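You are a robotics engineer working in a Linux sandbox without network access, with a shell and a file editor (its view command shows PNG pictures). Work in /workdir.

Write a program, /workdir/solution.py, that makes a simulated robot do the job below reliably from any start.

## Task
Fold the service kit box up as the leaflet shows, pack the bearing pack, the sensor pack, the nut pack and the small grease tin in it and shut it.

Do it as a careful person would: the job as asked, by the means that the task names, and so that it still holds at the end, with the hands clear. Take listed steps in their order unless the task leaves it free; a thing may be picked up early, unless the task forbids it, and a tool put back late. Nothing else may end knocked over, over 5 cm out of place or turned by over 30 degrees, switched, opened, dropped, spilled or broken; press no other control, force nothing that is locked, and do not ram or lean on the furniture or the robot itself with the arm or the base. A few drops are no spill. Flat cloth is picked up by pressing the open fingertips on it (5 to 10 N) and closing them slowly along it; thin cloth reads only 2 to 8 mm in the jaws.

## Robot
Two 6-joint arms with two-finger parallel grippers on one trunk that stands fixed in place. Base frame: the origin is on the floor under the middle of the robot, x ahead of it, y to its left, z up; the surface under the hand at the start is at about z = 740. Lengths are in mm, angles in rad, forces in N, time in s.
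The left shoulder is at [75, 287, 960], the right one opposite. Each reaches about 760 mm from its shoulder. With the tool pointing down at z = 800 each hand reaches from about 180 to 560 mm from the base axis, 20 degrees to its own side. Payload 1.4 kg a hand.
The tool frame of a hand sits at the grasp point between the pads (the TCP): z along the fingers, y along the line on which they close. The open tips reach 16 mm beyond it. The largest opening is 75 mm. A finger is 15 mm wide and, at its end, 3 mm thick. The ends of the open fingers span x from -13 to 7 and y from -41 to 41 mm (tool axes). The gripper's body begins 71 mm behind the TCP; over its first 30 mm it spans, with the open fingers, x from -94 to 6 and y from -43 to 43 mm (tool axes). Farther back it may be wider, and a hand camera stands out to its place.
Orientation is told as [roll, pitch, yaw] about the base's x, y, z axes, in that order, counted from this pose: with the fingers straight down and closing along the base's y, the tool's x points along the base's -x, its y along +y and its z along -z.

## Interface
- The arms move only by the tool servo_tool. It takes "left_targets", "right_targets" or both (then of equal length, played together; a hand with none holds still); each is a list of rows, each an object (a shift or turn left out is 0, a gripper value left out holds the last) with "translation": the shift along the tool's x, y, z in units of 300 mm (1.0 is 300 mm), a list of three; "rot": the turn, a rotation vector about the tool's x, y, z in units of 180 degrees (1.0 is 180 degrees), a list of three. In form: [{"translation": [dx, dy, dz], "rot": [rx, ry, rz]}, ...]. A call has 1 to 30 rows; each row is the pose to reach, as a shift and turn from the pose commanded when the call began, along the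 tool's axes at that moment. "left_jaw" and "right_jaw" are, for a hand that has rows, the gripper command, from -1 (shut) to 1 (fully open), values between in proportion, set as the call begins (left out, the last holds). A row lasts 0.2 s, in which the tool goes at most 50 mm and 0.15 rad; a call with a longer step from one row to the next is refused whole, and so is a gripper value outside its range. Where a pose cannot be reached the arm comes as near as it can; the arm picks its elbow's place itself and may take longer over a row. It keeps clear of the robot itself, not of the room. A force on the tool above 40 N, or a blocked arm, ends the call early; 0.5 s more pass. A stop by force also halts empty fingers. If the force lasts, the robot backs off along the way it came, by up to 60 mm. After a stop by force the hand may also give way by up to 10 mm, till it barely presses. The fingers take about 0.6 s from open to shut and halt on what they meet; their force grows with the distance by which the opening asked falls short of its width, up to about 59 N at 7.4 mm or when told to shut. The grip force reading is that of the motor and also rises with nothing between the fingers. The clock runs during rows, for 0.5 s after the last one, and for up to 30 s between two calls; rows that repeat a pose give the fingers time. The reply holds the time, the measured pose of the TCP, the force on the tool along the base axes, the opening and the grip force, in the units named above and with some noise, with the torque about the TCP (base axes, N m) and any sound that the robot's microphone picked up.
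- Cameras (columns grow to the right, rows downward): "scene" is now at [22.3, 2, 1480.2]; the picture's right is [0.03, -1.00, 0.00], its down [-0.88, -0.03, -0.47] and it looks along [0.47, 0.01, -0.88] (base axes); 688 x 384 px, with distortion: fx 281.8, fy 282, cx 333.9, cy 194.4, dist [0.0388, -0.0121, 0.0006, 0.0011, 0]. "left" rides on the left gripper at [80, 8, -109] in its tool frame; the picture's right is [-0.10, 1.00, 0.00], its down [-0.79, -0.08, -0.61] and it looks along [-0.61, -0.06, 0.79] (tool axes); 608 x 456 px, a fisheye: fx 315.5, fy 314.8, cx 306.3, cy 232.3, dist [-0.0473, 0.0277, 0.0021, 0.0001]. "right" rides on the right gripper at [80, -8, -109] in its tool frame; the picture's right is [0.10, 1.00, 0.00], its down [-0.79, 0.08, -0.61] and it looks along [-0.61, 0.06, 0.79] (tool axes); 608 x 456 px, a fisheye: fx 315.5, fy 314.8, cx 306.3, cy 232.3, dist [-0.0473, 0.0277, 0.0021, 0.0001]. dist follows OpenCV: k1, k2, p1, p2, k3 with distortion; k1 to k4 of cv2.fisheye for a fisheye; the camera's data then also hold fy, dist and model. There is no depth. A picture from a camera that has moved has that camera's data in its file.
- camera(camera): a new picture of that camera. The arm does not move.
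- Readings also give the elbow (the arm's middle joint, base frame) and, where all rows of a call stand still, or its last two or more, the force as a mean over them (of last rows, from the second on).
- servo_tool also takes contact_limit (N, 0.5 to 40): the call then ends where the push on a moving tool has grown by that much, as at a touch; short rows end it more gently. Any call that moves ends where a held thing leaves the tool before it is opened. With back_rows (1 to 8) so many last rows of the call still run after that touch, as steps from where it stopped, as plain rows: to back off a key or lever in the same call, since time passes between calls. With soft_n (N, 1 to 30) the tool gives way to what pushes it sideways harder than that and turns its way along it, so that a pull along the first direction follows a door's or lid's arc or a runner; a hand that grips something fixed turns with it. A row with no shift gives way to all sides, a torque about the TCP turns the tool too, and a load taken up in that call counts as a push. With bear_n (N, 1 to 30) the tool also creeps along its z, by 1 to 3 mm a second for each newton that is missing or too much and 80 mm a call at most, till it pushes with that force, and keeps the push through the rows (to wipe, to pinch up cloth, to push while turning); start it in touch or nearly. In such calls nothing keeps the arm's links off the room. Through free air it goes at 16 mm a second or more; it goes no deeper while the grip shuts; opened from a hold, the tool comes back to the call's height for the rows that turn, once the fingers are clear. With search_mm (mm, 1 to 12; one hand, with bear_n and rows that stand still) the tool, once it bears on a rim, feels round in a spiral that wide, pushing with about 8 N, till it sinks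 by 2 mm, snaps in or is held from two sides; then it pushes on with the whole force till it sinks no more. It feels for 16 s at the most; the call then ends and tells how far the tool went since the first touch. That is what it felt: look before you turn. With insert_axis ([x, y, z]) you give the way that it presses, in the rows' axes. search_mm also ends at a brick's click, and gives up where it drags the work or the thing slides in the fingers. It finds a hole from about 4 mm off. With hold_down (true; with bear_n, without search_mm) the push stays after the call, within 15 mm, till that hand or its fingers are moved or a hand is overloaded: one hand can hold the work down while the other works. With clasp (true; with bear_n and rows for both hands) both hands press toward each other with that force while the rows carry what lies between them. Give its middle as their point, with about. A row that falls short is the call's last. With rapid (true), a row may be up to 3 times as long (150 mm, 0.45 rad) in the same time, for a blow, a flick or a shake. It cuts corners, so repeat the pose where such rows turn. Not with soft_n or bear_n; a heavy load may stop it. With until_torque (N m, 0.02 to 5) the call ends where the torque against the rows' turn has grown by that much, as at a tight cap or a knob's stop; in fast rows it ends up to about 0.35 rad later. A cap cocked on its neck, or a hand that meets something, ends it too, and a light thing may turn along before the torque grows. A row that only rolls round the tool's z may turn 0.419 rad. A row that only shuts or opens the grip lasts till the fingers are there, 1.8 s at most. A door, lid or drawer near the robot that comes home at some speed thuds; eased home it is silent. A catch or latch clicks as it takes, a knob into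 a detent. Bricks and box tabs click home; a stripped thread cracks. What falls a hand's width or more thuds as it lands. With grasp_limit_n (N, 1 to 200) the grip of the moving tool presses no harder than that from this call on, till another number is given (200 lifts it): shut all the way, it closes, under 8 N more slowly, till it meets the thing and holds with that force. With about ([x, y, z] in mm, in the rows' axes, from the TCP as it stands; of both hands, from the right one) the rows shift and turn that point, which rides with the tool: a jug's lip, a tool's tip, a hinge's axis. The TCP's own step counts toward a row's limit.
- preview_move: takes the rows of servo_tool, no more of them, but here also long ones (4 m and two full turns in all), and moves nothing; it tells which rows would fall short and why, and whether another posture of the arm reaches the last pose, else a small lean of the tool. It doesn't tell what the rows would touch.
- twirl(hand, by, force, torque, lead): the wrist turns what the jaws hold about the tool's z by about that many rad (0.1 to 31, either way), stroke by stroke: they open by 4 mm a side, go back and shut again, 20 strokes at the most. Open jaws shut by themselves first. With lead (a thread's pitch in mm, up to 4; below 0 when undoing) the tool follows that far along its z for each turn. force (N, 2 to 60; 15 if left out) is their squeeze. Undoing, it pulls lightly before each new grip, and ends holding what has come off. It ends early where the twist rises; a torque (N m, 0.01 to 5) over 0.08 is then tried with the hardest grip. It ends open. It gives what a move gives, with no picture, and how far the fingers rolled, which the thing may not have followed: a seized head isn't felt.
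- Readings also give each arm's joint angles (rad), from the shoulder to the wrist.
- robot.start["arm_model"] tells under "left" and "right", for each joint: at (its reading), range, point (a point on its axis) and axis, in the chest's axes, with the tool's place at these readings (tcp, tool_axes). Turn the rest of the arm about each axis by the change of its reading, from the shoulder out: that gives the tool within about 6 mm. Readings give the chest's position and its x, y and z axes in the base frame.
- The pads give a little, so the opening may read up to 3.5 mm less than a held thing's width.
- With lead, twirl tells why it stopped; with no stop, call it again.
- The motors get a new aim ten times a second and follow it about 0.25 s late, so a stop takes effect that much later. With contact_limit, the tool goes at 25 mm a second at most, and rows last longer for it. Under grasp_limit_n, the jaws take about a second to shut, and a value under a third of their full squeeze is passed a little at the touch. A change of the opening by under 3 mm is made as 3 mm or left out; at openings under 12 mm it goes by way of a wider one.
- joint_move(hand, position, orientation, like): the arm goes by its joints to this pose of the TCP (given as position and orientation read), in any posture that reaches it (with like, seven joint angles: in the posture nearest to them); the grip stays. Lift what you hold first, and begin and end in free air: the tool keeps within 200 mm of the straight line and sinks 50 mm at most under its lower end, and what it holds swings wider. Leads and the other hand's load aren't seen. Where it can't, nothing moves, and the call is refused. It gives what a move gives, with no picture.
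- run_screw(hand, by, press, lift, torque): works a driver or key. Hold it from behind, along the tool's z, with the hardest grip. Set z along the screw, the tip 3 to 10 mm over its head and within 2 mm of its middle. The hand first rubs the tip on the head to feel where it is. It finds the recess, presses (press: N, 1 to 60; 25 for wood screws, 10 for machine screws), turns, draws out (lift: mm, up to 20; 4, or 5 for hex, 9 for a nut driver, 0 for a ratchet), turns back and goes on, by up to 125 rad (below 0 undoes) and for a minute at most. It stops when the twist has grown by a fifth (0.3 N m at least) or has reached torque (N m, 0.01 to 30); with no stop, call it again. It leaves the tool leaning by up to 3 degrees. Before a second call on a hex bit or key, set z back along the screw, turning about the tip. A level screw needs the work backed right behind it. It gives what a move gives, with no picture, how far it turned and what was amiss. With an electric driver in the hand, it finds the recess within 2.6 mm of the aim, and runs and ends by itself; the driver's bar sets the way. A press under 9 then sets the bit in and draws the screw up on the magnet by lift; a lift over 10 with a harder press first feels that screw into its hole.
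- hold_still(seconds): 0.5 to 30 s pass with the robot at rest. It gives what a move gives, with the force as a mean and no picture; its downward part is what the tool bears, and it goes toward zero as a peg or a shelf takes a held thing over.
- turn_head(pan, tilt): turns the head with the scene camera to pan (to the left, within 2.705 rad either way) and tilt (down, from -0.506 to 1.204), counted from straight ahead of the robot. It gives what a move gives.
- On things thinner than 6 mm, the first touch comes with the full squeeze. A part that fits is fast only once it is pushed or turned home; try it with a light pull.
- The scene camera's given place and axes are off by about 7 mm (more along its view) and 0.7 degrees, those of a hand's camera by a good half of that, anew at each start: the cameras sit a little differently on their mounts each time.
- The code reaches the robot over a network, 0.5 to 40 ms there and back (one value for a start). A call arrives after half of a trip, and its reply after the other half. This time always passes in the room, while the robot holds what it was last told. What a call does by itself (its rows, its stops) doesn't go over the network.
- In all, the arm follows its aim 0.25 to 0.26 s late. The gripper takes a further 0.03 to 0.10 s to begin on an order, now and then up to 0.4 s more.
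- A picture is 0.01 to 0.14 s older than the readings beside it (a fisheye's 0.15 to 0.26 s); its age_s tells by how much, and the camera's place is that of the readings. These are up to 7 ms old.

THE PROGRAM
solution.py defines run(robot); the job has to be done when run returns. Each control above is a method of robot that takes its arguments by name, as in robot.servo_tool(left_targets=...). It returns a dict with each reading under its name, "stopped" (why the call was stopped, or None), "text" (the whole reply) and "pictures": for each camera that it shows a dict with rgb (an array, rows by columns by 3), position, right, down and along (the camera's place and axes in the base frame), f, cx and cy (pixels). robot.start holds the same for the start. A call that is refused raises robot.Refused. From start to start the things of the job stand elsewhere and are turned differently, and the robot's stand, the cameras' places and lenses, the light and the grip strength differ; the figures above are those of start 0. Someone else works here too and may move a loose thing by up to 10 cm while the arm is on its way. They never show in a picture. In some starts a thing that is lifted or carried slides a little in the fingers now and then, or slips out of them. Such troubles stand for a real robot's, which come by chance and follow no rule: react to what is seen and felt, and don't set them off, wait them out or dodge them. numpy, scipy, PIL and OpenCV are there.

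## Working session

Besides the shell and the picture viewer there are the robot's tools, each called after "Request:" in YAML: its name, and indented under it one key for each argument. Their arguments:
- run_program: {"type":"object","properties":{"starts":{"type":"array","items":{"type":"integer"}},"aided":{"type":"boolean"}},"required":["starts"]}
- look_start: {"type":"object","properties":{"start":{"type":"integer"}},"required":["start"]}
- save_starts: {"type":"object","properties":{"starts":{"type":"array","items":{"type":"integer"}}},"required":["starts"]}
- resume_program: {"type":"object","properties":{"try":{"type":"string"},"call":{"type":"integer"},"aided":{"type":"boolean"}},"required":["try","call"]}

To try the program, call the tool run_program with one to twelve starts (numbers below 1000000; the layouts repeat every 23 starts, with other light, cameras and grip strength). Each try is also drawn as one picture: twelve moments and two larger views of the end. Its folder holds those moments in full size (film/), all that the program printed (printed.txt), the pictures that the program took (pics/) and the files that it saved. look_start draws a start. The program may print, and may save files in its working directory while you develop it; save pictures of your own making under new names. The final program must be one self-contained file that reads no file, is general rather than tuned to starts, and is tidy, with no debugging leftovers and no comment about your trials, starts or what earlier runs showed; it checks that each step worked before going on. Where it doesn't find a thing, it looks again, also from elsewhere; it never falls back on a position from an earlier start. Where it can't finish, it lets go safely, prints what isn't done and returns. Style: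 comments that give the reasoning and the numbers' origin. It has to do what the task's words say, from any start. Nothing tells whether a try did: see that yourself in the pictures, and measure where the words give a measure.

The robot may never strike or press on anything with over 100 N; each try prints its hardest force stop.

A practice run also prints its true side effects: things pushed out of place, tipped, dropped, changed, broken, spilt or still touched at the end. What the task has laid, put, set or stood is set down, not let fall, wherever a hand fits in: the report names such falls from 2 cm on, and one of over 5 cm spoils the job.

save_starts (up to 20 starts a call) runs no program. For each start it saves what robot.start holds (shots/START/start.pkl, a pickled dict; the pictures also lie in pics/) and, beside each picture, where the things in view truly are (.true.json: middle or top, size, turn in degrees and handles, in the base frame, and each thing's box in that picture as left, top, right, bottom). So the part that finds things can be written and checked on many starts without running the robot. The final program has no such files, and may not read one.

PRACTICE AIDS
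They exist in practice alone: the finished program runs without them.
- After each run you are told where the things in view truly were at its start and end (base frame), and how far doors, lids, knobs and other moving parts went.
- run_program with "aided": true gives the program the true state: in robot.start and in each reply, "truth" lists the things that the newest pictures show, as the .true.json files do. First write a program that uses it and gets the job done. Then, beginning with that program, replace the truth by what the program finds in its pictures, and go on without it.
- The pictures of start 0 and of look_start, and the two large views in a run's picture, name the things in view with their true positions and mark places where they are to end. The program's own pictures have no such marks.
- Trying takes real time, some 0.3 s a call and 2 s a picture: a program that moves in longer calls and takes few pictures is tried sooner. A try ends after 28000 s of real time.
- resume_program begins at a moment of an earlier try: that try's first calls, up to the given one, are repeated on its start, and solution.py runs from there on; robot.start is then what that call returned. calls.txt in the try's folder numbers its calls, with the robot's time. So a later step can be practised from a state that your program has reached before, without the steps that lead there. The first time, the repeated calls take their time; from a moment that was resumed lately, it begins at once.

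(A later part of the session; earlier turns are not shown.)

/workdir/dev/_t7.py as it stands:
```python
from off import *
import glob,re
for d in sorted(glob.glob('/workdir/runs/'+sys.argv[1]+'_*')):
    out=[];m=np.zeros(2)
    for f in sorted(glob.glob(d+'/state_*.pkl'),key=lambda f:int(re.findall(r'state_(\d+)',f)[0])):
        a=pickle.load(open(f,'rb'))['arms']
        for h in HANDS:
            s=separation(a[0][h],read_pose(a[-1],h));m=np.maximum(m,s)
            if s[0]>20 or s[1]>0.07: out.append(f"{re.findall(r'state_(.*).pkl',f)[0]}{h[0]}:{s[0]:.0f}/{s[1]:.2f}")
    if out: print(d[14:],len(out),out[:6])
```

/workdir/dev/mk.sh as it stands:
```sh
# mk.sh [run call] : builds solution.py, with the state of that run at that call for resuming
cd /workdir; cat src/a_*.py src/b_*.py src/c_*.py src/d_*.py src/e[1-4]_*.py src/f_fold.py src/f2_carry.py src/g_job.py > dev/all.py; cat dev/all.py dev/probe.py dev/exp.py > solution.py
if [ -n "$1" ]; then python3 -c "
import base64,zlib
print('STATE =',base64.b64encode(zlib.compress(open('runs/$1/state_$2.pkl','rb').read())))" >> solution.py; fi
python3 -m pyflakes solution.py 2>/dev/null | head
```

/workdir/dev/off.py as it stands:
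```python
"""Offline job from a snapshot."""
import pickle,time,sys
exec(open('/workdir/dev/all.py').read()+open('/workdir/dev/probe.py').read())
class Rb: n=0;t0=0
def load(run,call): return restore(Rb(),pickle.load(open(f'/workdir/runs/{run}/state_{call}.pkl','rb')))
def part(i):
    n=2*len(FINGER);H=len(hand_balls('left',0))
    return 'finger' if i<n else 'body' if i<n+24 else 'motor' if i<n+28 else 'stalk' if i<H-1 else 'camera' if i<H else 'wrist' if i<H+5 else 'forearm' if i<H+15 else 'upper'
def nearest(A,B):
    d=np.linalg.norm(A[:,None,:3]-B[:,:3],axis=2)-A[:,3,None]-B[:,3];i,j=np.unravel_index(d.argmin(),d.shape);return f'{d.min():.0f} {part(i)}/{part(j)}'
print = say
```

Request:
resume_program:
  try: "120_start131"
  call: 36
  aided: true

```text
start 131: the program ran to its end; ended at 309 s after 131 calls; force stops 0; side effects: none; picture: runs/127_start131/film.png
truly, at the start (base frame, mm): service kit box middle [425.0, 211.0, 741.0], turned -14.0 degrees; bearing pack middle [505.0, -7.0, 749.0], turned -131.0 degrees; service kit box inside top [426.0, 213.0, 743.0], turned -14.0 degrees; sensor pack middle [410.0, -41.0, 749.0], turned 94.0 degrees; nut pack middle [402.0, -110.0, 749.0], turned -57.0 degrees; small grease tin middle [707.0, -70.0, 749.0], turned 0.0 degrees; service kit box left side middle [311.0, 239.0, 741.0], turned to -0.0 degrees (shut 90.0, open 0.0); service kit box left front ear middle [287.0, 139.0, 741.0], turned to -0.0 degrees (shut 90.0, open 0.0); service kit box front wall middle [401.0, 112.0, 741.0], turned to -0.0 degrees (shut 90.0, open 0.0); service kit box wall top middle [395.0, 84.0, 741.0], turned to -0.0 degrees (shut 90.0, open 0.0); service kit box inner wall middle [388.0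, 56.0, 741.0], turned to -0.0 degrees (shut 90.0, open 0.0); service kit box left back ear middle [335.0, 337.0, 741.0], turned to 0.0 degrees (shut 90.0, open 0.0); service kit box back wall middle [449.0, 311.0, 741.0], turned to -0.0 degrees (shut 90.0, open 0.0); service kit box right side middle [539.0, 184.0, 741.0], turned to 0.0 degrees (shut 90.0, open 0.0); service kit box right front ear middle [515.0, 84.0, 741.0], turned to -0.0 degrees (shut 90.0, open 0.0); service kit box right back ear middle [563.0, 283.0, 741.0], turned to 0.0 degrees (shut 90.0, open 0.0)
truly, at the end (base frame, mm): service kit box middle [421.0, 209.0, 742.0], turned -11.0 degrees; bearing pack middle [505.0, -7.0, 749.0], turned -131.0 degrees; service kit box inside top [422.0, 211.0, 743.0], turned -11.0 degrees; sensor pack middle [410.0, -41.0, 749.0], turned 94.0 degrees; nut pack middle [402.0, -110.0, 749.0], turned -57.0 degrees; small grease tin middle [707.0, -70.0, 749.0], turned 0.0 degrees; service kit box left back ear middle [347.0, 327.0, 767.0], turned to -1.0 degrees (shut 90.0, open 0.0); service kit box inner wall middle [392.0, 53.0, 742.0], turned to 0.3 degrees (shut 90.0, open 0.0); service kit box wall top middle [397.0, 81.0, 742.0], turned to 0.1 degrees (shut 90.0, open 0.0); service kit box front wall middle [402.0, 109.0, 742.0], turned to -0.0 degrees (shut 90.0, open 0.0); service kit box left front ear middle [309.0, 126.0, 767.0], turned to -1.0 degrees (shut 90.0, open 0.0); service kit box left side middle [329.0, 227.0, 767.0], turned to 84.2 degrees (shut 90.0, open 0.0); service kit box right front ear middle [497.0, 91.0, 767.0], turned to -0.9 degrees (shut 90.0, open 0.0); service kit box back wall middle [440.0, 310.0, 742.0], turned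 to 0.0 degrees (shut 90.0, open 0.0); service kit box left lid wing middle [354.0, 428.0, 742.0], turned to 0.0 degrees (shut 90.0, open 0.0); service kit box lid middle [458.0, 405.0, 741.0], turned to -0.0 degrees (shut 90.0, open 0.0)
truly, parts that move: service kit box left side turns from 90 (shut) to 0 (open) degrees: -0 at the start, -0 to 141.9 on the way, 84.2 at the end; service kit box left front ear turns from 90 (shut) to 0 (open) degrees: -0 at the start, -12 to -0 on the way, -1 at the end; service kit box front wall turns from 90 (shut) to 0 (open) degrees: -0 at the start, -0.1 to 0.1 on the way, -0 at the end; service kit box wall top turns from 90 (shut) to 0 (open) degrees: -0 at the start, -0.2 to 0.1 on the way, 0.1 at the end; service kit box inner wall turns from 90 (shut) to 0 (open) degrees: -0 at the start, -0 to 0.3 on the way, 0.3 at the end; service kit box left back ear turns from 90 (shut) to 0 (open) degrees: 0 at the start, -12.2 to 0 on the way, -1 at the end; service kit box back wall turns from 90 (shut) to 0 (open) degrees: -0 at the start, -0.2 to 0.1 on the way, 0 at the end; service kit box right side turns from 90 (shut) to 0 (open) degrees: 0 at the start, 0 to 135 on the way, 79.7 at the end
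FAILED Defeat('stop here') 
end call 167 308s real 224s cpu 33s
```

```bash
cd /workdir; grep "take\|STOP" runs/127_start131/log.txt | head -30; grep -c joint_move runs/127_start131/calls.txt; cd dev; python3 _t7.py 127; cat exp.py
```

```text
take 47 97.3 [288.5, 188.1, 756.8] [-1.6, -0.1, 19.6] [321.2, -475.2, 984.5] [2.0, -0.1, 0.1] None
STOP row 2 (fake)
take 48 98.1 [291.1, 188.4, 758.7] [-1.1, 0.3, 4.2] [321.2, -475.2, 984.5] [0.7, 0.0, 1.1] None
take 49 98.8 [291.4, 188.7, 759.0] [-0.3, -1.8, 0.4] [321.2, -475.3, 984.5] [2.0, -0.9, 0.5] None
take 70 138.6 [566.3, 170.1, 763.4] [7.3, -0.8, 2.1] [375.9, 59.9, 761.7] [0.6, 1.1, 18.3] None
STOP row 2 (fake)
take 71 139.4 [569.3, 168.7, 763.6] [-4.4, 0.3, -0.3] [376.0, 59.8, 761.7] [-0.1, 2.1, 17.4] None
take 72 140.1 [569.7, 170.1, 763.8] [-4.3, 1.1, 0.9] [375.9, 59.9, 761.7] [1.0, 0.5, 17.2] None
2
STOP_AT = "twist|top"
_take = Arms.take; FAKED = []
def take(self, reply):
    if reply["left_contact_force"][2] > 18 and not FAKED or (len(FAKED) == 1 and reply["right_contact_force"][2] > 12 and np.linalg.norm(reply["left_contact_force"]) > 5):
        FAKED.append(1); reply = dict(reply); reply["left hand out of reach"] = "row 2 (fake)"
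    if FAKED and FAKED[-1] < 4:
        FAKED[-1] += 1; print("take", self.robot.n, reply["time_s"], reply["left_position"], reply["left_contact_force"], reply["right_position"], reply["right_contact_force"], reply["stopped"])
    _take(self, reply)
Arms.take = take
```

```bash
cd /workdir; cat src/c_arms.py
```

```text
# ---------------------------------------------------------------- moving the arms
# The joints are springs with friction. To exert a force, the aim is set off by the joints' give under it,
# and to get where it is told, each joint is aimed beyond its goal by the play that friction leaves.

STIFFNESS = np.array([80, 80, 80, 10, 10, 10.0])               # N m / rad, from lag against force readings
PLAY = np.array([0.004, 0.009, 0.008, 0.006, 0.004, 0.006])     # rad, from lag in free air
AIM_LOW, AIM_HIGH = Q_LOW - (0, 0, 0.1, 0, 0, 0) + 0.005, Q_HIGH - 0.005
ROW_TIME = 0.2


class Key:
    """A pose of a hand, with the force that it is to exert at a point of the tool."""

    def __init__(self, pose, force=(0, 0, 0), point=(0, 0, TIP)):
        self.pose, self.force, self.point = pose, np.asarray(force, float), np.asarray(point, float)

    def pushing(self, force):
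        return Key(self.pose, force, self.point)

    def shifted(self, shift):
        return Key(frame(shift) @ self.pose, (0, 0, 0), self.point)


def key_at(base, place, R, point=(0, 0, TIP), force=(0, 0, 0)):
    """The key that has a point of the tool at a place; place, R and force are in the frame `base`."""
    return Key(base @ frame(np.asarray(place, float) - R @ point, R), turn(base, force), point)


def short_rows(paths):
    """The poses that follow the first one of each path, with more between them where needed: a row may be 50 mm and 0.15 rad long."""
    rows = {hand: [] for hand in paths}
    for legs in zip(*(zip(poses, poses[1:]) for poses in paths.values())):
        count = int((np.array([separation(a, b) for a, b in legs]) / (48, 0.145)).max()) + 1
        for hand, (a, b) in zip(paths, legs):
            rows[hand] += [blend(a, b, (i + 1) / count) for i in range(count)]
    return rows


def row_in(text, count):
    """The index of the row that a reply names, or else of the last of so many."""
    row = re.search(r"row (\d+)", text)
    return np.clip(int(row.group(1)) if row else count, 1, count) - 1


class Arms:
    def __init__(self, robot, errors):
        self.robot, self.errors, self.reply = robot, errors, robot.start
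        self.carrying, self.clicks = False, 0
        self.command, self.goal, self.play, self.trim, self.key = {}, {}, {}, {}, {}
        self.jaw = {hand: self.opening(hand) for hand in HANDS}
        for hand in HANDS:
            self.restart(hand)

    def restart(self, hand, command=None):
        """Go on from where the hand stands. After a call that was stopped, that is the robot's command, too."""
        self.command[hand] = read_pose(self.reply, hand) if command is None else command
        self.goal[hand], self.play[hand], self.trim[hand] = self.joints(hand), np.zeros(6), np.zeros(6)
        self.key[hand] = Key(self.pose(hand))

    def pin(self, hand, aim):
        """A row that falls short leaves the robot's command at an unknown pose near its aim: set it to where the hand stands."""
        position, orientation, like = (self.reply[f"{hand}_{name}"] for name in ("position", "orientation", "joint angles"))
        pose = read_pose(self.reply, hand)
        try:
            self.take(self.robot.joint_move(hand=hand, position=position, orientation=orientation, like=like))
        except self.robot.Refused:
            pose = aim
        self.restart(hand, None if self.reply["stopped"] else pose)

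    def joints(self, hand):
        return solve(hand, read_pose(self.reply, hand))[0]

    def pose(self, hand):
        return true_pose(hand, self.joints(hand), self.errors(hand))

    def opening(self, hand):
        return self.reply[hand + "_opening"]

    def joints_for(self, hand, pose):
        return motor_angles(hand, pose, self.errors(hand))

    def aim(self, hand):
        """The key that the hand was last led to, by what is now known of the arm's errors."""
        return Key(true_pose(hand, self.goal[hand], self.errors(hand)), self.key[hand].force, self.key[hand].point)

    def move(self, speed=80, spin=40, jaws=None, grip=None, rest=1, **paths):
        """Lead hands through lists of keys, in step, at so many mm and degrees a second."""
        paths = {hand: [self.aim(hand)] + (keys if isinstance(keys, list) else [keys]) for hand, keys in paths.items()}
        rows = {hand: [] for hand in paths}
        for i in range(max(len(keys) for keys in paths.values()) - 1):
            legs = {hand: (keys[min(i, len(keys) - 1)], keys[min(i + 1, len(keys) - 1)]) for hand, keys in paths.items()}
            count = 1
            for a, b in legs.values():
                way = np.linalg.norm(apply(a.pose, b.point) - apply(b.pose, b.point))
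                angle = np.degrees(separation(a.pose, b.pose)[1])
                # Forces change by 4 N a row at most, so that nothing is struck.
                count = max(count, way / (speed * ROW_TIME), angle / (spin * ROW_TIME), np.linalg.norm(a.force - b.force) / 4)
            for hand, (a, b) in legs.items():
                for s in np.linspace(0, 1, int(np.ceil(count)) + 1)[1:]:
                    q, room = self.joints_for(hand, blend(a.pose, b.pose, s, b.point))
                    if room < 0:
                        raise Trouble(f"a pose is out of the {hand} arm's reach")
                    torques = (1 - s) * joint_torques(hand, q, a.force, a.point) + s * joint_torques(hand, q, b.force, b.point)
                    rows[hand].append((q, torques / STIFFNESS + self.trim[hand]))
        for hand, keys in paths.items():
            self.key[hand] = keys[-1]
        return self.play_rows(rows, jaws, grip, rest)

    def lag(self, hand):
        key = self.key[hand]
        return apply(key.pose, key.point) - apply(self.pose(hand), key.point)

    def settle(self, hand, tries=3):
        """Aim past the key by what the hand lags behind it, so that it gets there against friction and light loads."""
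        for _ in range(tries):
            lag, force = np.linalg.norm(self.lag(hand)), self.reply[hand + "_contact_force"]
            # A fingertip that stands on the table has got as near as it can.
            if lag < (8 if force[2] > 8 else 1):
                break
            # More would wind the arm up like a spring, to strike whatever lies behind when the hand slips off.
            if np.linalg.norm(force) > 16:
                raise Trouble(f"the {hand} hand is held up")
            # What the play can take of it is undone when the joint turns back; the rest stays.
            offset = self.play[hand] + 0.8 * (self.goal[hand] - self.joints(hand))
            self.play[hand] = np.clip(offset, -PLAY, PLAY)
            self.trim[hand] = np.clip(self.trim[hand] + offset - self.play[hand], -10 * PLAY - 0.03, 10 * PLAY + 0.03)
            self.move(**{hand: self.key[hand]})

    def move_joints(self, hand, path, jaws=None):
        """Go through free air along a line of joint angles."""
        rows = []
        for a, b in zip([self.goal[hand]] + path[:-1], path):
            count = int(max(abs(b - a).max() / 0.1, separation(forward(hand, a), forward(hand, b))[0] / 32)) + 1
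            rows += [(a + (b - a) * s, np.zeros(6)) for s in np.linspace(0, 1, count + 1)[1:]]
        self.key[hand], self.trim[hand] = Key(true_pose(hand, path[-1], self.errors(hand))), np.zeros(6)
        return self.play_rows({hand: rows}, jaws, None, 2)

    def play_rows(self, rows, jaws, grip, rest):
        """Send rows of (joint angles, give); True if they ran to their end."""
        aims = {hand: [self.command[hand]] for hand in rows}
        for hand, steps in rows.items():
            for q, give in steps + steps[-1:] * rest:
                self.play[hand] = np.clip(self.play[hand] + 3 * (q - self.goal[hand]), -PLAY, PLAY)
                self.goal[hand] = q
                aims[hand].append(forward(hand, np.clip(q + self.play[hand] + give, AIM_LOW, AIM_HIGH)))
        extras = {} if grip is None else {"grasp_limit_n": grip}
        for hand, opening in (jaws or {}).items():
            extras[hand + "_jaw"], self.jaw[hand] = min(opening / 37.5 - 1, 1.0), opening
        aims = short_rows(aims)
        while any(aims.values()):
            for hand, poses in aims.items():
                steps = [inverse(self.command[hand]) @ T for T in poses[:30]]
                extras[hand + "_targets"] = [{"translation": (T[:3, 3] / 300).tolist(), "rot": (rotvec(T[:3, :3]) / np.pi).tolist()}
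                                             for T in steps]
            try:
                self.take(self.robot.servo_tool(**extras))
            except self.robot.Refused as refusal:
                for hand in aims:
                    self.restart(hand, self.command[hand])
                raise Trouble(f"a move was refused: {refusal}") from None
            for hand, poses in aims.items():
                self.command[hand] = poses[:30][-1]
            extras, stop = {}, self.reply["stopped"] or ""
            short = " ".join(str(text) for name, text in self.reply.items() if "reach" in name)
            if "left the tool" in stop and not self.carrying:
                # Card slides in the fingers by design. The stop has let both arms go slack: take up their forces and go on.
                row, count = row_in(stop, len(steps)), len(aims[hand])
                for hand in HANDS:
                    poses = aims.get(hand, [self.command[hand]] * count)[row:]
                    self.command[hand] = read_pose(self.reply, hand)
                    aims[hand] = [blend(self.command[hand], poses[0], s) for s in (0, 0.25, 0.5, 0.75)] + poses
                aims = short_rows(aims)
            elif stop:
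                print("STOP", stop)  # DEV
                for hand in HANDS:
                    self.restart(hand)
                return False
            elif short:
                print("STOP", short)  # DEV
                for hand, poses in aims.items():
                    self.pin(hand, poses[row_in(short, len(steps))])
                return False
            else:
                aims = {hand: poses[30:] for hand, poses in aims.items()}
        return True

    def take(self, reply):
        self.reply = reply
        self.clicks += str(reply.get("heard")).count("click")
        if reply.get("heard"): print("heard", reply["heard"])  # DEV

    def wait(self, seconds):
        self.take(self.robot.hold_still(seconds=seconds))
```

```bash
cd /workdir; echo "STOP_AT = None" > dev/exp.py; cp -r src keep/src_128; cd dev; python3 final.py | tail -15; cd ..; wc solution.py; grep -n "DEV\|open(\|pickle\|truth" solution.py | head; sed -n 1,40p solution.py
```

```text
UNUSED local cost options 1666
UNUSED local crease options 1666
UNUSED local risk options 1666
UNUSED local outward options 1720
UNUSED local held plan 1962
UNUSED local astride plan 2036
UNUSED local R grasps 2160
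UNUSED local tip grasps 2160
UNUSED local wide pick_plan 2192
UNUSED local half rakes 2217
UNUSED local options choose_carry 2525
UNUSED local options rake 2611
UNUSED local plan rake 2611
unused: []
lines 2720 longest 159 trailing ws 0 triple blank 0
  2720  18999 145181 solution.py
"""Fold the service kit box (a roll-end mailer) as its leaflet shows, pack the four items in it and shut it.

The leaflet's steps: both sides up, the four ears in, the front wall up, its inner wall rolled over till the tabs
click, the back wall up, the lid's wings and flap in, the lid shut.

How it is done:
- The box is a model of panels and creases (Shape). One filter (Belief) holds its place, the creases' angles and the
  errors of the soft arms and of the cameras; every picture corrects it by the card's outline (Eyes).
- The next step follows from what is seen and heard (Job.next_step). So a fold that has sprung back, a thing that has
  been moved and an item that has slipped all lead to that step being done again, a limited number of times.
- Each kind of fold (Work) offers many ways to do it. Space picks one that the arm reaches without touching anything
  else, while the other hand holds the card down. Where there is none, the box is first dragged to a better place.
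- Card springs back, so each crease is bent well past its angle and held there for a while.
"""
import re
import time
from collections import Counter, defaultdict
from contextlib import contextmanager, suppress
from functools import partial
from itertools import product

import cv2
import numpy as np
from scipy.spatial.transform import Rotation

HANDS = ("left", "right")
OTHER = {"left": "right", "right": "left"}
TABLE = 740.0                      # height of the table top, from the task
UP = np.array([0.0, 0.0, 1.0])


class Trouble(Exception):
    """A step did not work; it may be tried again."""


class Defeat(Exception):
    """The job cannot be finished."""


# ---------------------------------------------------------------- frames
```

```bash
cd /workdir; cat src/g_job.py
```

```text
# ---------------------------------------------------------------- the job

# Where the box may be put for a work: y and yaw (degrees), the best first. Worked out from the arms' reach and
# joint limits, so that one place serves as many works in a row as can be.
FAR_SIDE = [(70, 26), (120, 25), (60, 35), (160, 20), (0, 20), (160, 35)]
FRONT = [(55, -12), (45, -22), (20, -10), (20, -22), (65, -24), (0, 0), (60, -34), (-20, -10)]
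FAR_WING = [(30, 20), (0, 28), (60, 28), (0, 10), (30, 38)]
NEAR_WING = [(20, -10), (0, 0), (0, -20), (40, 10)]
BACK = [(30, 10), (90, 15), (110, 5)]
LID = [(30, 10), (30, 20), (0, 0), (80, 0), (30, -15)]
PACKING = [(-40, -10), (0, 0), (-80, -10), (80, 10), (140, 10)]
ELSEWHERE = [(y, yaw) for yaw in (0, 15, -15, 32, -32) for y in (0, 70, -50, 140)]
ENOUGH = 5                         # the merit from which a work is done where the box lies


class Job:
    def __init__(self, robot):
        self.robot, self.eyes = robot, Eyes(robot)
        self.arms = self.eyes.arms
        self.space = Space(self.arms, self.eyes)
        self.surveyed = self.locked = self.seated = False
        self.risen = 0                   # degrees of the inner wall's first fold, reckoned from the pinches that held
        self.attempts = Counter()

    def count(self, what, most):
        self.attempts[what] += 1
        if self.attempts[what] > most:
            raise Defeat(f"the {what} has not worked")

    def varied(self, options, failed):
        """After a failure the costs are jumbled, so that another of the good ways gets its turn."""
        return [(cost + self.space.chance.uniform(0, 12 * failed), arguments) for cost, arguments in options]

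    def clear_view(self):
        for hand in HANDS:
            self.space.park(hand)

    def find_blank(self):
        self.clear_view()
        for pan, tilt in ((0.12, 1.1), (0.4, 1.0), (-0.3, 1.0), (0.1, 0.8)):
            self.arms.take(self.robot.turn_head(pan=pan, tilt=tilt))
            if self.eyes.survey():
                break
        else:
            raise Defeat("the flat box is not to be seen")
        # Two views from each hand teach the filter most of that arm's errors.
        for hand in HANDS:
            for wanted in ((0.4, 0, -1), (-0.3, 0.5 * SIGN[hand], -1)):
                if self.space.view(hand, self.eyes.box.base[:3, 3], wanted):
                    self.eyes.glance(hand)
            self.space.park(hand)
        self.eyes.map_table(self.eyes.glance("scene"))
        self.surveyed = True

    def find_item(self, item):
        """Look for an item with the head, and then with the hands: where it was, and all over the table."""
        eyes, last, item.pose = self.eyes, item.pose, None
        self.clear_view()
        if eyes.find_items(eyes.glance("scene"), [item]):
            return
        spots = [last[:3, 3]] if last is not None else []
        spots += [eyes.box.base[:3, 3]] * self.locked + [(x, y, TABLE) for y in (-120, -330, 100, 330) for x in (380, 600)]
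        for spot in spots:
            hand = "right" if spot[1] < 50 else "left"
            if self.space.view(hand, np.array(spot), (0.3, 0, -1)) and eyes.find_items(eyes.glance(hand), [item]):
                return
        raise Defeat(f"the {item.name} is not to be found")

    def inspect(self, *cameras):
        """Look at the box till its place and the angles of the creases last worked on are clear."""
        eyes = self.eyes
        for camera in cameras:
            eyes.glance(camera)
        if eyes.doubts or eyes.lost:
            eyes.glance("scene")
        for turn_number in range(4):
            if eyes.lost:
                self.clear_view()
                eyes.glance("scene")
            if not eyes.doubts and not eyes.lost:
                return
            C = eyes.box.crease(next(iter(eyes.doubts), "front"))
            hand = OTHER[cameras[-1]] if turn_number % 2 else cameras[-1]
            way = C[:3, 1] * np.sign(C[:3, 1] @ (C[:3, 3] - shoulder(hand))) * (1, 1, 0)
            if self.space.view(hand, C[:3, 3], (way if turn_number < 2 else -0.3 * way) - UP):
                eyes.glance(hand)
        eyes.doubts.clear()

    def assign(self, work, box, at_least=-np.inf):
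        """How a work is best done: merit, hand, its arguments, and those of the other hand's hold; None if it cannot be."""
        space, plan = self.space, partial(work.plan, box)
        failed = self.attempts[str(work)] > 0 and not isinstance(work, Drag)
        options = dict.fromkeys(HANDS, self.varied(work.options(self.eyes, box), failed))
        choices = {hand: space.choose(hand, options[hand], plan, None, at_least) for hand in HANDS}
        for _ in range(8):
            hand = max(HANDS, key=lambda hand: choices[hand][2] if choices[hand] else -np.inf)
            if choices[hand] is None:
                break
            steps, arguments, merit = choices[hand]
            if work.spots is None:
                return merit, hand, arguments, None
            holds, meanwhile = work.holds(self.eyes, box, steps, OTHER[hand])
            hold = space.choose(OTHER[hand], holds, partial(work.hold_plan, box), space.swept(hand, meanwhile))
            if hold is not None:
                return merit, hand, arguments, hold[1]
            options[hand] = [option for option in options[hand] if option[1] is not arguments]
            choices[hand] = space.choose(hand, options[hand], plan, None, at_least)
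        return None

    def carry_out(self, work, merit, hand, arguments, hold):
        space, eyes, other = self.space, self.eyes, OTHER[hand]
        print(f"== {work}: {hand} {merit:.0f}", [(a if isinstance(a, str) else round(a)) if np.isscalar(a) else (a[:, 2] if a.ndim > 1 else a).round(1).tolist() for a in arguments], hold and hold[0], f"call {self.robot.n}")  # DEV
        self.count(str(work), 24 if isinstance(work, Drag) else 12)
        before, begun = eyes.box, False
        try:
            if hold is None:
                space.make_room(hand, work.plan(before, *arguments))
            else:
                space.make_room(other, work.hold_plan(before, *hold))
                space.perform(other, space.approach(other, work.hold_plan, hold))
            steps, begun = space.approach(hand, work.plan, arguments), True
            if not work.act(space, hand, steps):
                raise Trouble("the hand was stopped")
        except Trouble as trouble:
            print(f"{work}: {trouble}")
            work.give_up(space, hand)
        if hold is not None:
            space.withdraw(other, 80)          # from the floor to well above the walls
        if begun:
            eyes.expect(work.outcome(before), steps[-1].box.base if isinstance(work, Drag) else None)
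        self.locked, self.seated, self.risen = self.locked or work.locked, self.seated or work.seated, self.risen + work.gain
        self.inspect(*((hand,) if hold is None else (other, hand)))
        for item in eyes.items.values():
            if item.packed:
                item.pose = eyes.box.base @ inverse(before.base) @ item.pose
        self.watch_items()

    def place_for(self, good_places, judge, merit=-np.inf):
        """A place for the box at which `judge` finds a way of more than this merit; None if there is none."""
        eyes, best, tried, patience = self.eyes, None, set(), time.process_time() + 300
        # The arms are cramped nearer than x = 405: the box goes there only to keep off the leaflet.
        for places, nearest in product((good_places, ELSEWHERE), (405, 370, 335)):
            for y, yaw in places:
                x = eyes.inside_edge(nearest, y, 100)
                if (best is None or merit < 2 * ENOUGH) and (x, y, yaw) not in tried and time.process_time() < patience:
                    tried.add((x, y, yaw))
                    goal = on_table(x, y, np.radians(yaw))
                    with eyes.without(*eyes.items.values()):
                        choice = eyes.spares_leaflet(way_to(eyes.box, goal)) and judge(eyes.box.but(base=goal), merit)
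                    if choice:
                        merit, best = choice[0], goal
        return best

    def move_box(self, goal):
        eyes = self.eyes
        taken = np.any([footprint(box) for box in way_to(eyes.box, goal)], 0)
        if not self.locked:
            # The flat front's corners, 203 mm from the floor's middle, will swing about all the places in FRONT.
            taken |= np.hypot(MAP[..., 0] - goal[0, 3], np.minimum(MAP[..., 1] - FRONT[0][0], 0)) < 203
        room = distance_to(taken) - 20
        for item in eyes.items.values():
            if item.pose is None:
                self.find_item(item)
        for item in sorted(eyes.items.values(), key=lambda item: item.pose[1, 3]):
            while not item.packed and on_map(room, apply(item.pose, item.rim(0))).min() < -8:
                if not self.put_aside(item, room):
                    break          # the room is generous, and with the box elsewhere the item may be easier to reach
        for _ in range(4):
            drag = Drag(goal)
            choice = self.assign(drag, eyes.box)
            if choice is None:
                raise Defeat("the box cannot be moved to where the arms reach it")
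            self.carry_out(drag, *choice)
            shift, angle = separation(goal, eyes.box.base)
            if shift < 12 and angle < 0.08:
                return

    def advance(self, works):
        """Do the one of these works that suits best as the box lies, or else move the box for the first."""
        box, placing = self.eyes.box, f"placing for the {works[0]}"
        choices = [(self.assign(work, box), work) for work in works]
        choice, work = max(choices, key=lambda entry: entry[0][0] if entry[0] else -np.inf)
        merit = choice[0] if choice else -np.inf
        if max(box.angles[side] for side in SIDES) < 55:
            # As yet there is no wall to drag it by. Its near side is best reached well inside the table's edge.
            if merit < 4 * self.attempts[str(work)] and self.attempts["slide of the box"] < 10:
                slide = Slide(on_table(self.eyes.inside_edge(420, 160, 205), 160, 0 if box.base[0, 0] > 0 else np.pi))
                stroke = self.assign(slide, box)
                if stroke is not None:
                    return self.carry_out(slide, *stroke)
        elif merit < ENOUGH * max(2 * self.attempts[str(work)] - 1, 1) and self.attempts[placing] < (4 if choice else 8):
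            # The oftener a work has failed, the more is a better place worth the move.
            place = self.place_for(works[0].places, partial(self.assign, works[0]), merit + ENOUGH)
            if place is not None:
                self.attempts[placing] += 1
                return self.move_box(place)
        if choice is None:
            raise Defeat(f"the arms have no way to do the {works[0]}")
        self.carry_out(work, *choice)

    def folds_left(self):
        """The works that may come next, by the leaflet's steps and the angles that the creases have kept."""
        angle = self.eyes.box.angles

        def upright(name, least, places):
            # At 17 degrees an edge is well enough off the table for a finger to push it; 12 may do.
            if angle[name] < (17 if self.attempts[str(Pinch(name))] < 2 else 12):
                return [Pinch(name, places)]
            return [] if angle[name] >= least else [Sweep(name, places)]

        def ear(name, places):
            return [Twist(name, places)] * int(angle[name] < 70)

        def wing(name, places):
            # A wing that leans out by 12 degrees lands on its side wall; most come to within 5.
            return upright(name, 85 if self.attempts[str(Sweep(name))] < 3 else 81, places)

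        if not self.locked:
            # The ears of a side that leans out by 15 degrees stand so high that the inner wall jams on them.
            sides = [work for end in "+-" if max(angle["front ear" + end], angle["back ear" + end]) < 30
                     for work in upright("side" + end, 77, FAR_SIDE)]
            # The inner wall's edge is got off the table before the front ears stand in the gripper's way. A finger needs
            # it 8 degrees up, and from 30 on it buckles. So small an angle may be read 10 degrees too high, or 4 too low.
            seen = angle["front"] + angle["top"] + angle["inner"]
            risen, least = np.clip(self.risen, seen - 10, seen + 4), 8 if max(angle["front ear+"], angle["front ear-"]) > 30 else 15
            edge = [Pinch("top", FAR_SIDE, risen)] * int(risen < least)
            ears = ear("back ear+", FAR_SIDE) + (edge or ear("front ear-", FAR_SIDE) + ear("front ear+", FRONT)) + ear("back ear-", FRONT)
            raising = Hoist if seen > (42 if self.attempts[str(Sweep("front"))] == 0 else 33) else Sweep
            return sides or ears or [Roll("inner wall", FRONT) if angle["front"] > 27 else raising("front", FRONT)]
        if not self.seated:
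            return [Seat("inner wall", FRONT)]
        # Once items lie on the floor, it can hardly be held down for more folding.
        if angle["flap"] > 55 or any(item.packed for item in self.eyes.items.values()):
            return []
        if angle["back"] > 13:
            return [Bend("flap", LID)]
        # The wings and the flap can only be got off the table while the lid still lies on it.
        edges = wing("wing-", NEAR_WING) + upright("flap", 13, LID) + wing("wing+", FAR_WING)
        return edges or ear("back ear+", FAR_SIDE) + ear("back ear-", FRONT) or [Lift("back", BACK)]

    def choose_carry(self, item, pose, goals, box, merit=-np.inf):
        """The best way to move an item from a pose to one of the goals: merit, hand, grasp and goal; None if none has this merit."""
        space, best = self.space, None
        options = self.varied(grasps(item), self.attempts[f"carrying of the {item.name}"] > 2)
        with self.eyes.without(item):
            picks = [(space.ease(hand, pick_plan(box, pose, *grasp)), cost, hand, grasp) for hand in HANDS for cost, grasp in options]
            tried = Counter()
            for ease, cost, hand, grasp in sorted((pick for pick in picks if pick[0] is not None), key=lambda pick: pick[1] - pick[0]):
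                # Grasps of the same lean and width lead to the same poses at the goals: two of each kind are enough.
                kind = hand, round(grasp[0].pose[2, 0], 2), grasp[1]
                tried[kind] += 1
                if ease - cost > merit and tried[kind] <= 2:
                    put = space.choose(hand, [(extra + cost, (goal,)) for extra, goal in goals], partial(put_plan, box, pose, *grasp), None, merit)
                    if put is not None:
                        merit = min(put[2], ease - cost)
                        best = merit, hand, grasp, put[1][0]
        return best

    def sight(self, item, hand, plan):
        """Go to where a plan for an item's pose begins and look from there; True if the plan still holds."""
        before, steps = item.pose, plan(item.pose)
        self.space.make_room(hand, steps)
        self.space.travel(hand, steps[0].key.pose, steps[0].opening)
        self.follow(item, hand)
        item.pose = item.turned_like(before)
        shift, angle = separation(before, item.pose)
        return (shift < 25 and angle < 0.35 and np.allclose(self.arms.key[hand].pose, steps[0].key.pose, atol=5)
                and all(self.arms.joints_for(hand, step.key.pose)[1] > 0.01 for step in plan(item.pose)))

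    def follow(self, item, hand):
        if not self.eyes.find_items(self.eyes.glance(hand), [item], 150):
            self.find_item(item)

    def watch_items(self, but=None):
        """Someone else may have moved the loose items, by up to 100 mm: those in the head's view are noted anew."""
        loose = [item for item in self.eyes.items.values() if not item.packed and item is not but]
        if loose:
            self.eyes.find_items(self.eyes.picture("scene"), loose, 130)

    def set_down(self, item, hand, grasp, goal, planned_for):
        """Lower an item that is held over its goal, and let go. Where that place is gone, it goes back to where it lay."""
        space, eyes, arms = self.space, self.eyes, self.arms

        def do(part, place):
            if not space.perform(hand, put_plan(eyes.box, item.pose, *grasp, place)[part]):
                raise Trouble("it is not set down")

        place = goal
        if goal[2, 3] > TABLE:
            place = eyes.box.base @ inverse(planned_for) @ goal if space.finds_box(hand, planned_for) else None
        if place is not None:
            do(DOWN_TO, place)
            eyes.note("down", hand)  # DEV
        # On another item the hand stays 18 mm too high; an item that has slid in the fingers accounts for half of that.
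        if place is None or arms.lag(hand)[2] < -11:
            print(f"{item.name}: its place is gone")
            place = item.pose
            arms.move(**{hand: [held_over(pose, grasp[0], OVER_WALLS) for pose in (goal, place)]})
            do(DOWN_TO, place)
        do(LET_GO, place)
        item.pose = place

    def carry(self, item, goals):
        """Try to take an item to the best of these places; False if none is within reach as it lies."""
        space, eyes, arms = self.space, self.eyes, self.arms
        choice = self.choose_carry(item, item.pose, goals, eyes.box)
        if choice is None:
            return False
        self.count(f"carrying of the {item.name}", 14)
        _, hand, grasp, goal = choice
        print(f"== carry {item.name}: {hand} z {grasp[0].pose[:3, 2].round(2)} {item.pose[:2, 3]} -> {goal[:3, 3]} call {self.robot.n}")  # DEV
        planned_for = eyes.box.base
        try:
            if not self.sight(item, hand, lambda pose: pick_plan(eyes.box, pose, *grasp) + put_plan(eyes.box, pose, *grasp, goal)):
                return True
            arms.carrying = space.perform(hand, pick_plan(eyes.box, item.pose, *grasp))
            eyes.note("grasp", hand)  # DEV
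            grasp = as_held(item.pose, *grasp, arms.lag(hand))
            if not arms.carrying or abs(arms.opening(hand) - grasp[1]) > 7 or not space.perform(hand, put_plan(eyes.box, item.pose, *grasp, goal)[WAY]):
                raise Trouble("it is not held")
            self.set_down(item, hand, grasp, goal, planned_for)
        except Trouble as trouble:
            print(f"{item.name}: {trouble}")
            space.withdraw(hand, 90)
        arms.carrying = False
        self.follow(item, hand)
        self.watch_items(but=item)
        return True

    def rake(self, item):
        """Try to draw an item along that cannot be grasped where it lies; False if it is out of reach even so."""
        space, eyes = self.space, self.eyes
        options = {hand: self.varied(rakes(item, eyes, hand), self.attempts[f"fetching of the {item.name}"] > 4) for hand in HANDS}
        plan = partial(rake_plan, eyes.box, item.pose)
        with eyes.without(item):
            choices = [(space.choose(hand, options[hand], plan), hand) for hand in HANDS]
        choice, hand = max(choices, key=lambda entry: entry[0][2] if entry[0] else -np.inf)
        if choice is None:
            return False
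        self.count(f"fetching of the {item.name}", 14)
        print(f"== rake {item.name}: {hand} {choice[2]:.0f} {choice[1][0].T[[0, 2]].round(2).tolist()} {item.pose[:2, 3]} by {choice[1][1]} over {choice[1][3]} call {self.robot.n}")  # DEV
        if self.sight(item, hand, lambda pose: rake_plan(eyes.box, pose, *choice[1])):
            space.perform(hand, rake_plan(eyes.box, item.pose, *choice[1]))
            self.follow(item, hand)
        return True

    def put_aside(self, item, room):
        return self.carry(item, spare_places(item, self.eyes, room)) or self.rake(item)

    def pack(self, item):
        eyes, pose = self.eyes, item.pose
        if pose is None:
            return self.find_item(item)
        goals = slots(item, eyes, self.attempts[item.name] >= 2)
        if self.carry(item, goals):
            return

        def judge(box, merit):
            return self.choose_carry(item, pose, [(cost, box.base @ inverse(eyes.box.base) @ goal) for cost, goal in goals], box, merit)

        # A grasp that reaches beyond 560 mm is too slanted for the box, and the item is brought nearer. Else the box is.
        near = min(np.linalg.norm((pose[:3, 3] - shoulder(hand))[:2]) for hand in HANDS) < 560
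        self.attempts[item.name] += near
        place = self.place_for(PACKING, judge) if near and self.attempts[item.name] < 5 else None
        if place is not None:
            self.move_box(place)
        elif not self.put_aside(item, distance_to(footprint(eyes.box)) - 40):
            # Something else may have been taken for it.
            self.count(f"reaching for the {item.name}", 3)
            self.find_item(item)

    def rearrange(self, item):
        """Try to move a packed item that lies off the rows or in the lid's way, as after a slip; False if there is no need, or no way."""
        pose, what = inverse(self.eyes.box.base) @ item.pose, f"rearranging of the {item.name}"
        rim = apply(pose, item.rim(0))[:, :2]
        in_row = abs(pose[0, 3]) > item.length / 2 - 10 and any(abs(pose[1, 3] - y) < 14 for _, y in SLOTS.values())
        if in_row and np.all(rim == rim.clip(*FREE_FLOOR)) or self.attempts[what] >= 3:
            return False
        self.attempts[what] += 1
        return self.carry(item, slots(item, self.eyes, False))

    def is_shut(self):
        angle = self.eyes.box.angles
        # Only its flap, jammed inside the front wall, keeps the lid down: without that it springs back by 60 degrees.
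        return angle["back"] > 80 and angle["back"] + angle["lid"] > 174

    def next_step(self):
        """Do the next thing that the scene calls for; False when there is none left."""
        loose = [self.eyes.items[name] for name in SLOTS if not self.eyes.items[name].packed]
        if not self.surveyed:
            self.find_blank()
        elif self.eyes.lost:
            self.count("finding of the box", 15)
            self.inspect(HANDS[self.attempts["finding of the box"] % 2])
        elif self.is_shut() and not loose:
            self.clear_view()
            return False
        elif self.folds_left():
            self.advance(self.folds_left())
        elif any(self.rearrange(item) for item in self.eyes.items.values() if item.packed):
            pass
        elif loose:
            self.pack(loose[0])
        else:
            self.advance([Shut("lid", LID)])
        return True

    def let_go(self):
        for hand in HANDS:
            with suppress(Trouble):
                self.space.withdraw(hand)
        self.arms.carrying = False

    def undone(self):
        tasks = ["folding the box"] * (not self.locked or bool(self.folds_left()))
        tasks += [f"packing the {name}" for name, item in self.eyes.items.items() if not item.packed]
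        return tasks + ["shutting the lid"] * (not self.is_shut())

    def run(self):
        while True:
            try:
                if not self.next_step():
                    return
            except Trouble as trouble:
                # Trouble between two works, on an arm's way: both hands back off before the next try.
                print(trouble)
                self.count("moving of the arms", 15)
                self.let_go()


def run(robot):
    job = Job(robot)
    try:
        job.run()
        print("The box is folded, packed and shut.")
    except Defeat as defeat:
        job.let_go()
        with suppress(Trouble):
            job.clear_view()
        print(f"Stopped, as {defeat}. Not done: {', '.join(job.undone()) or 'parking the arms'}.")
```

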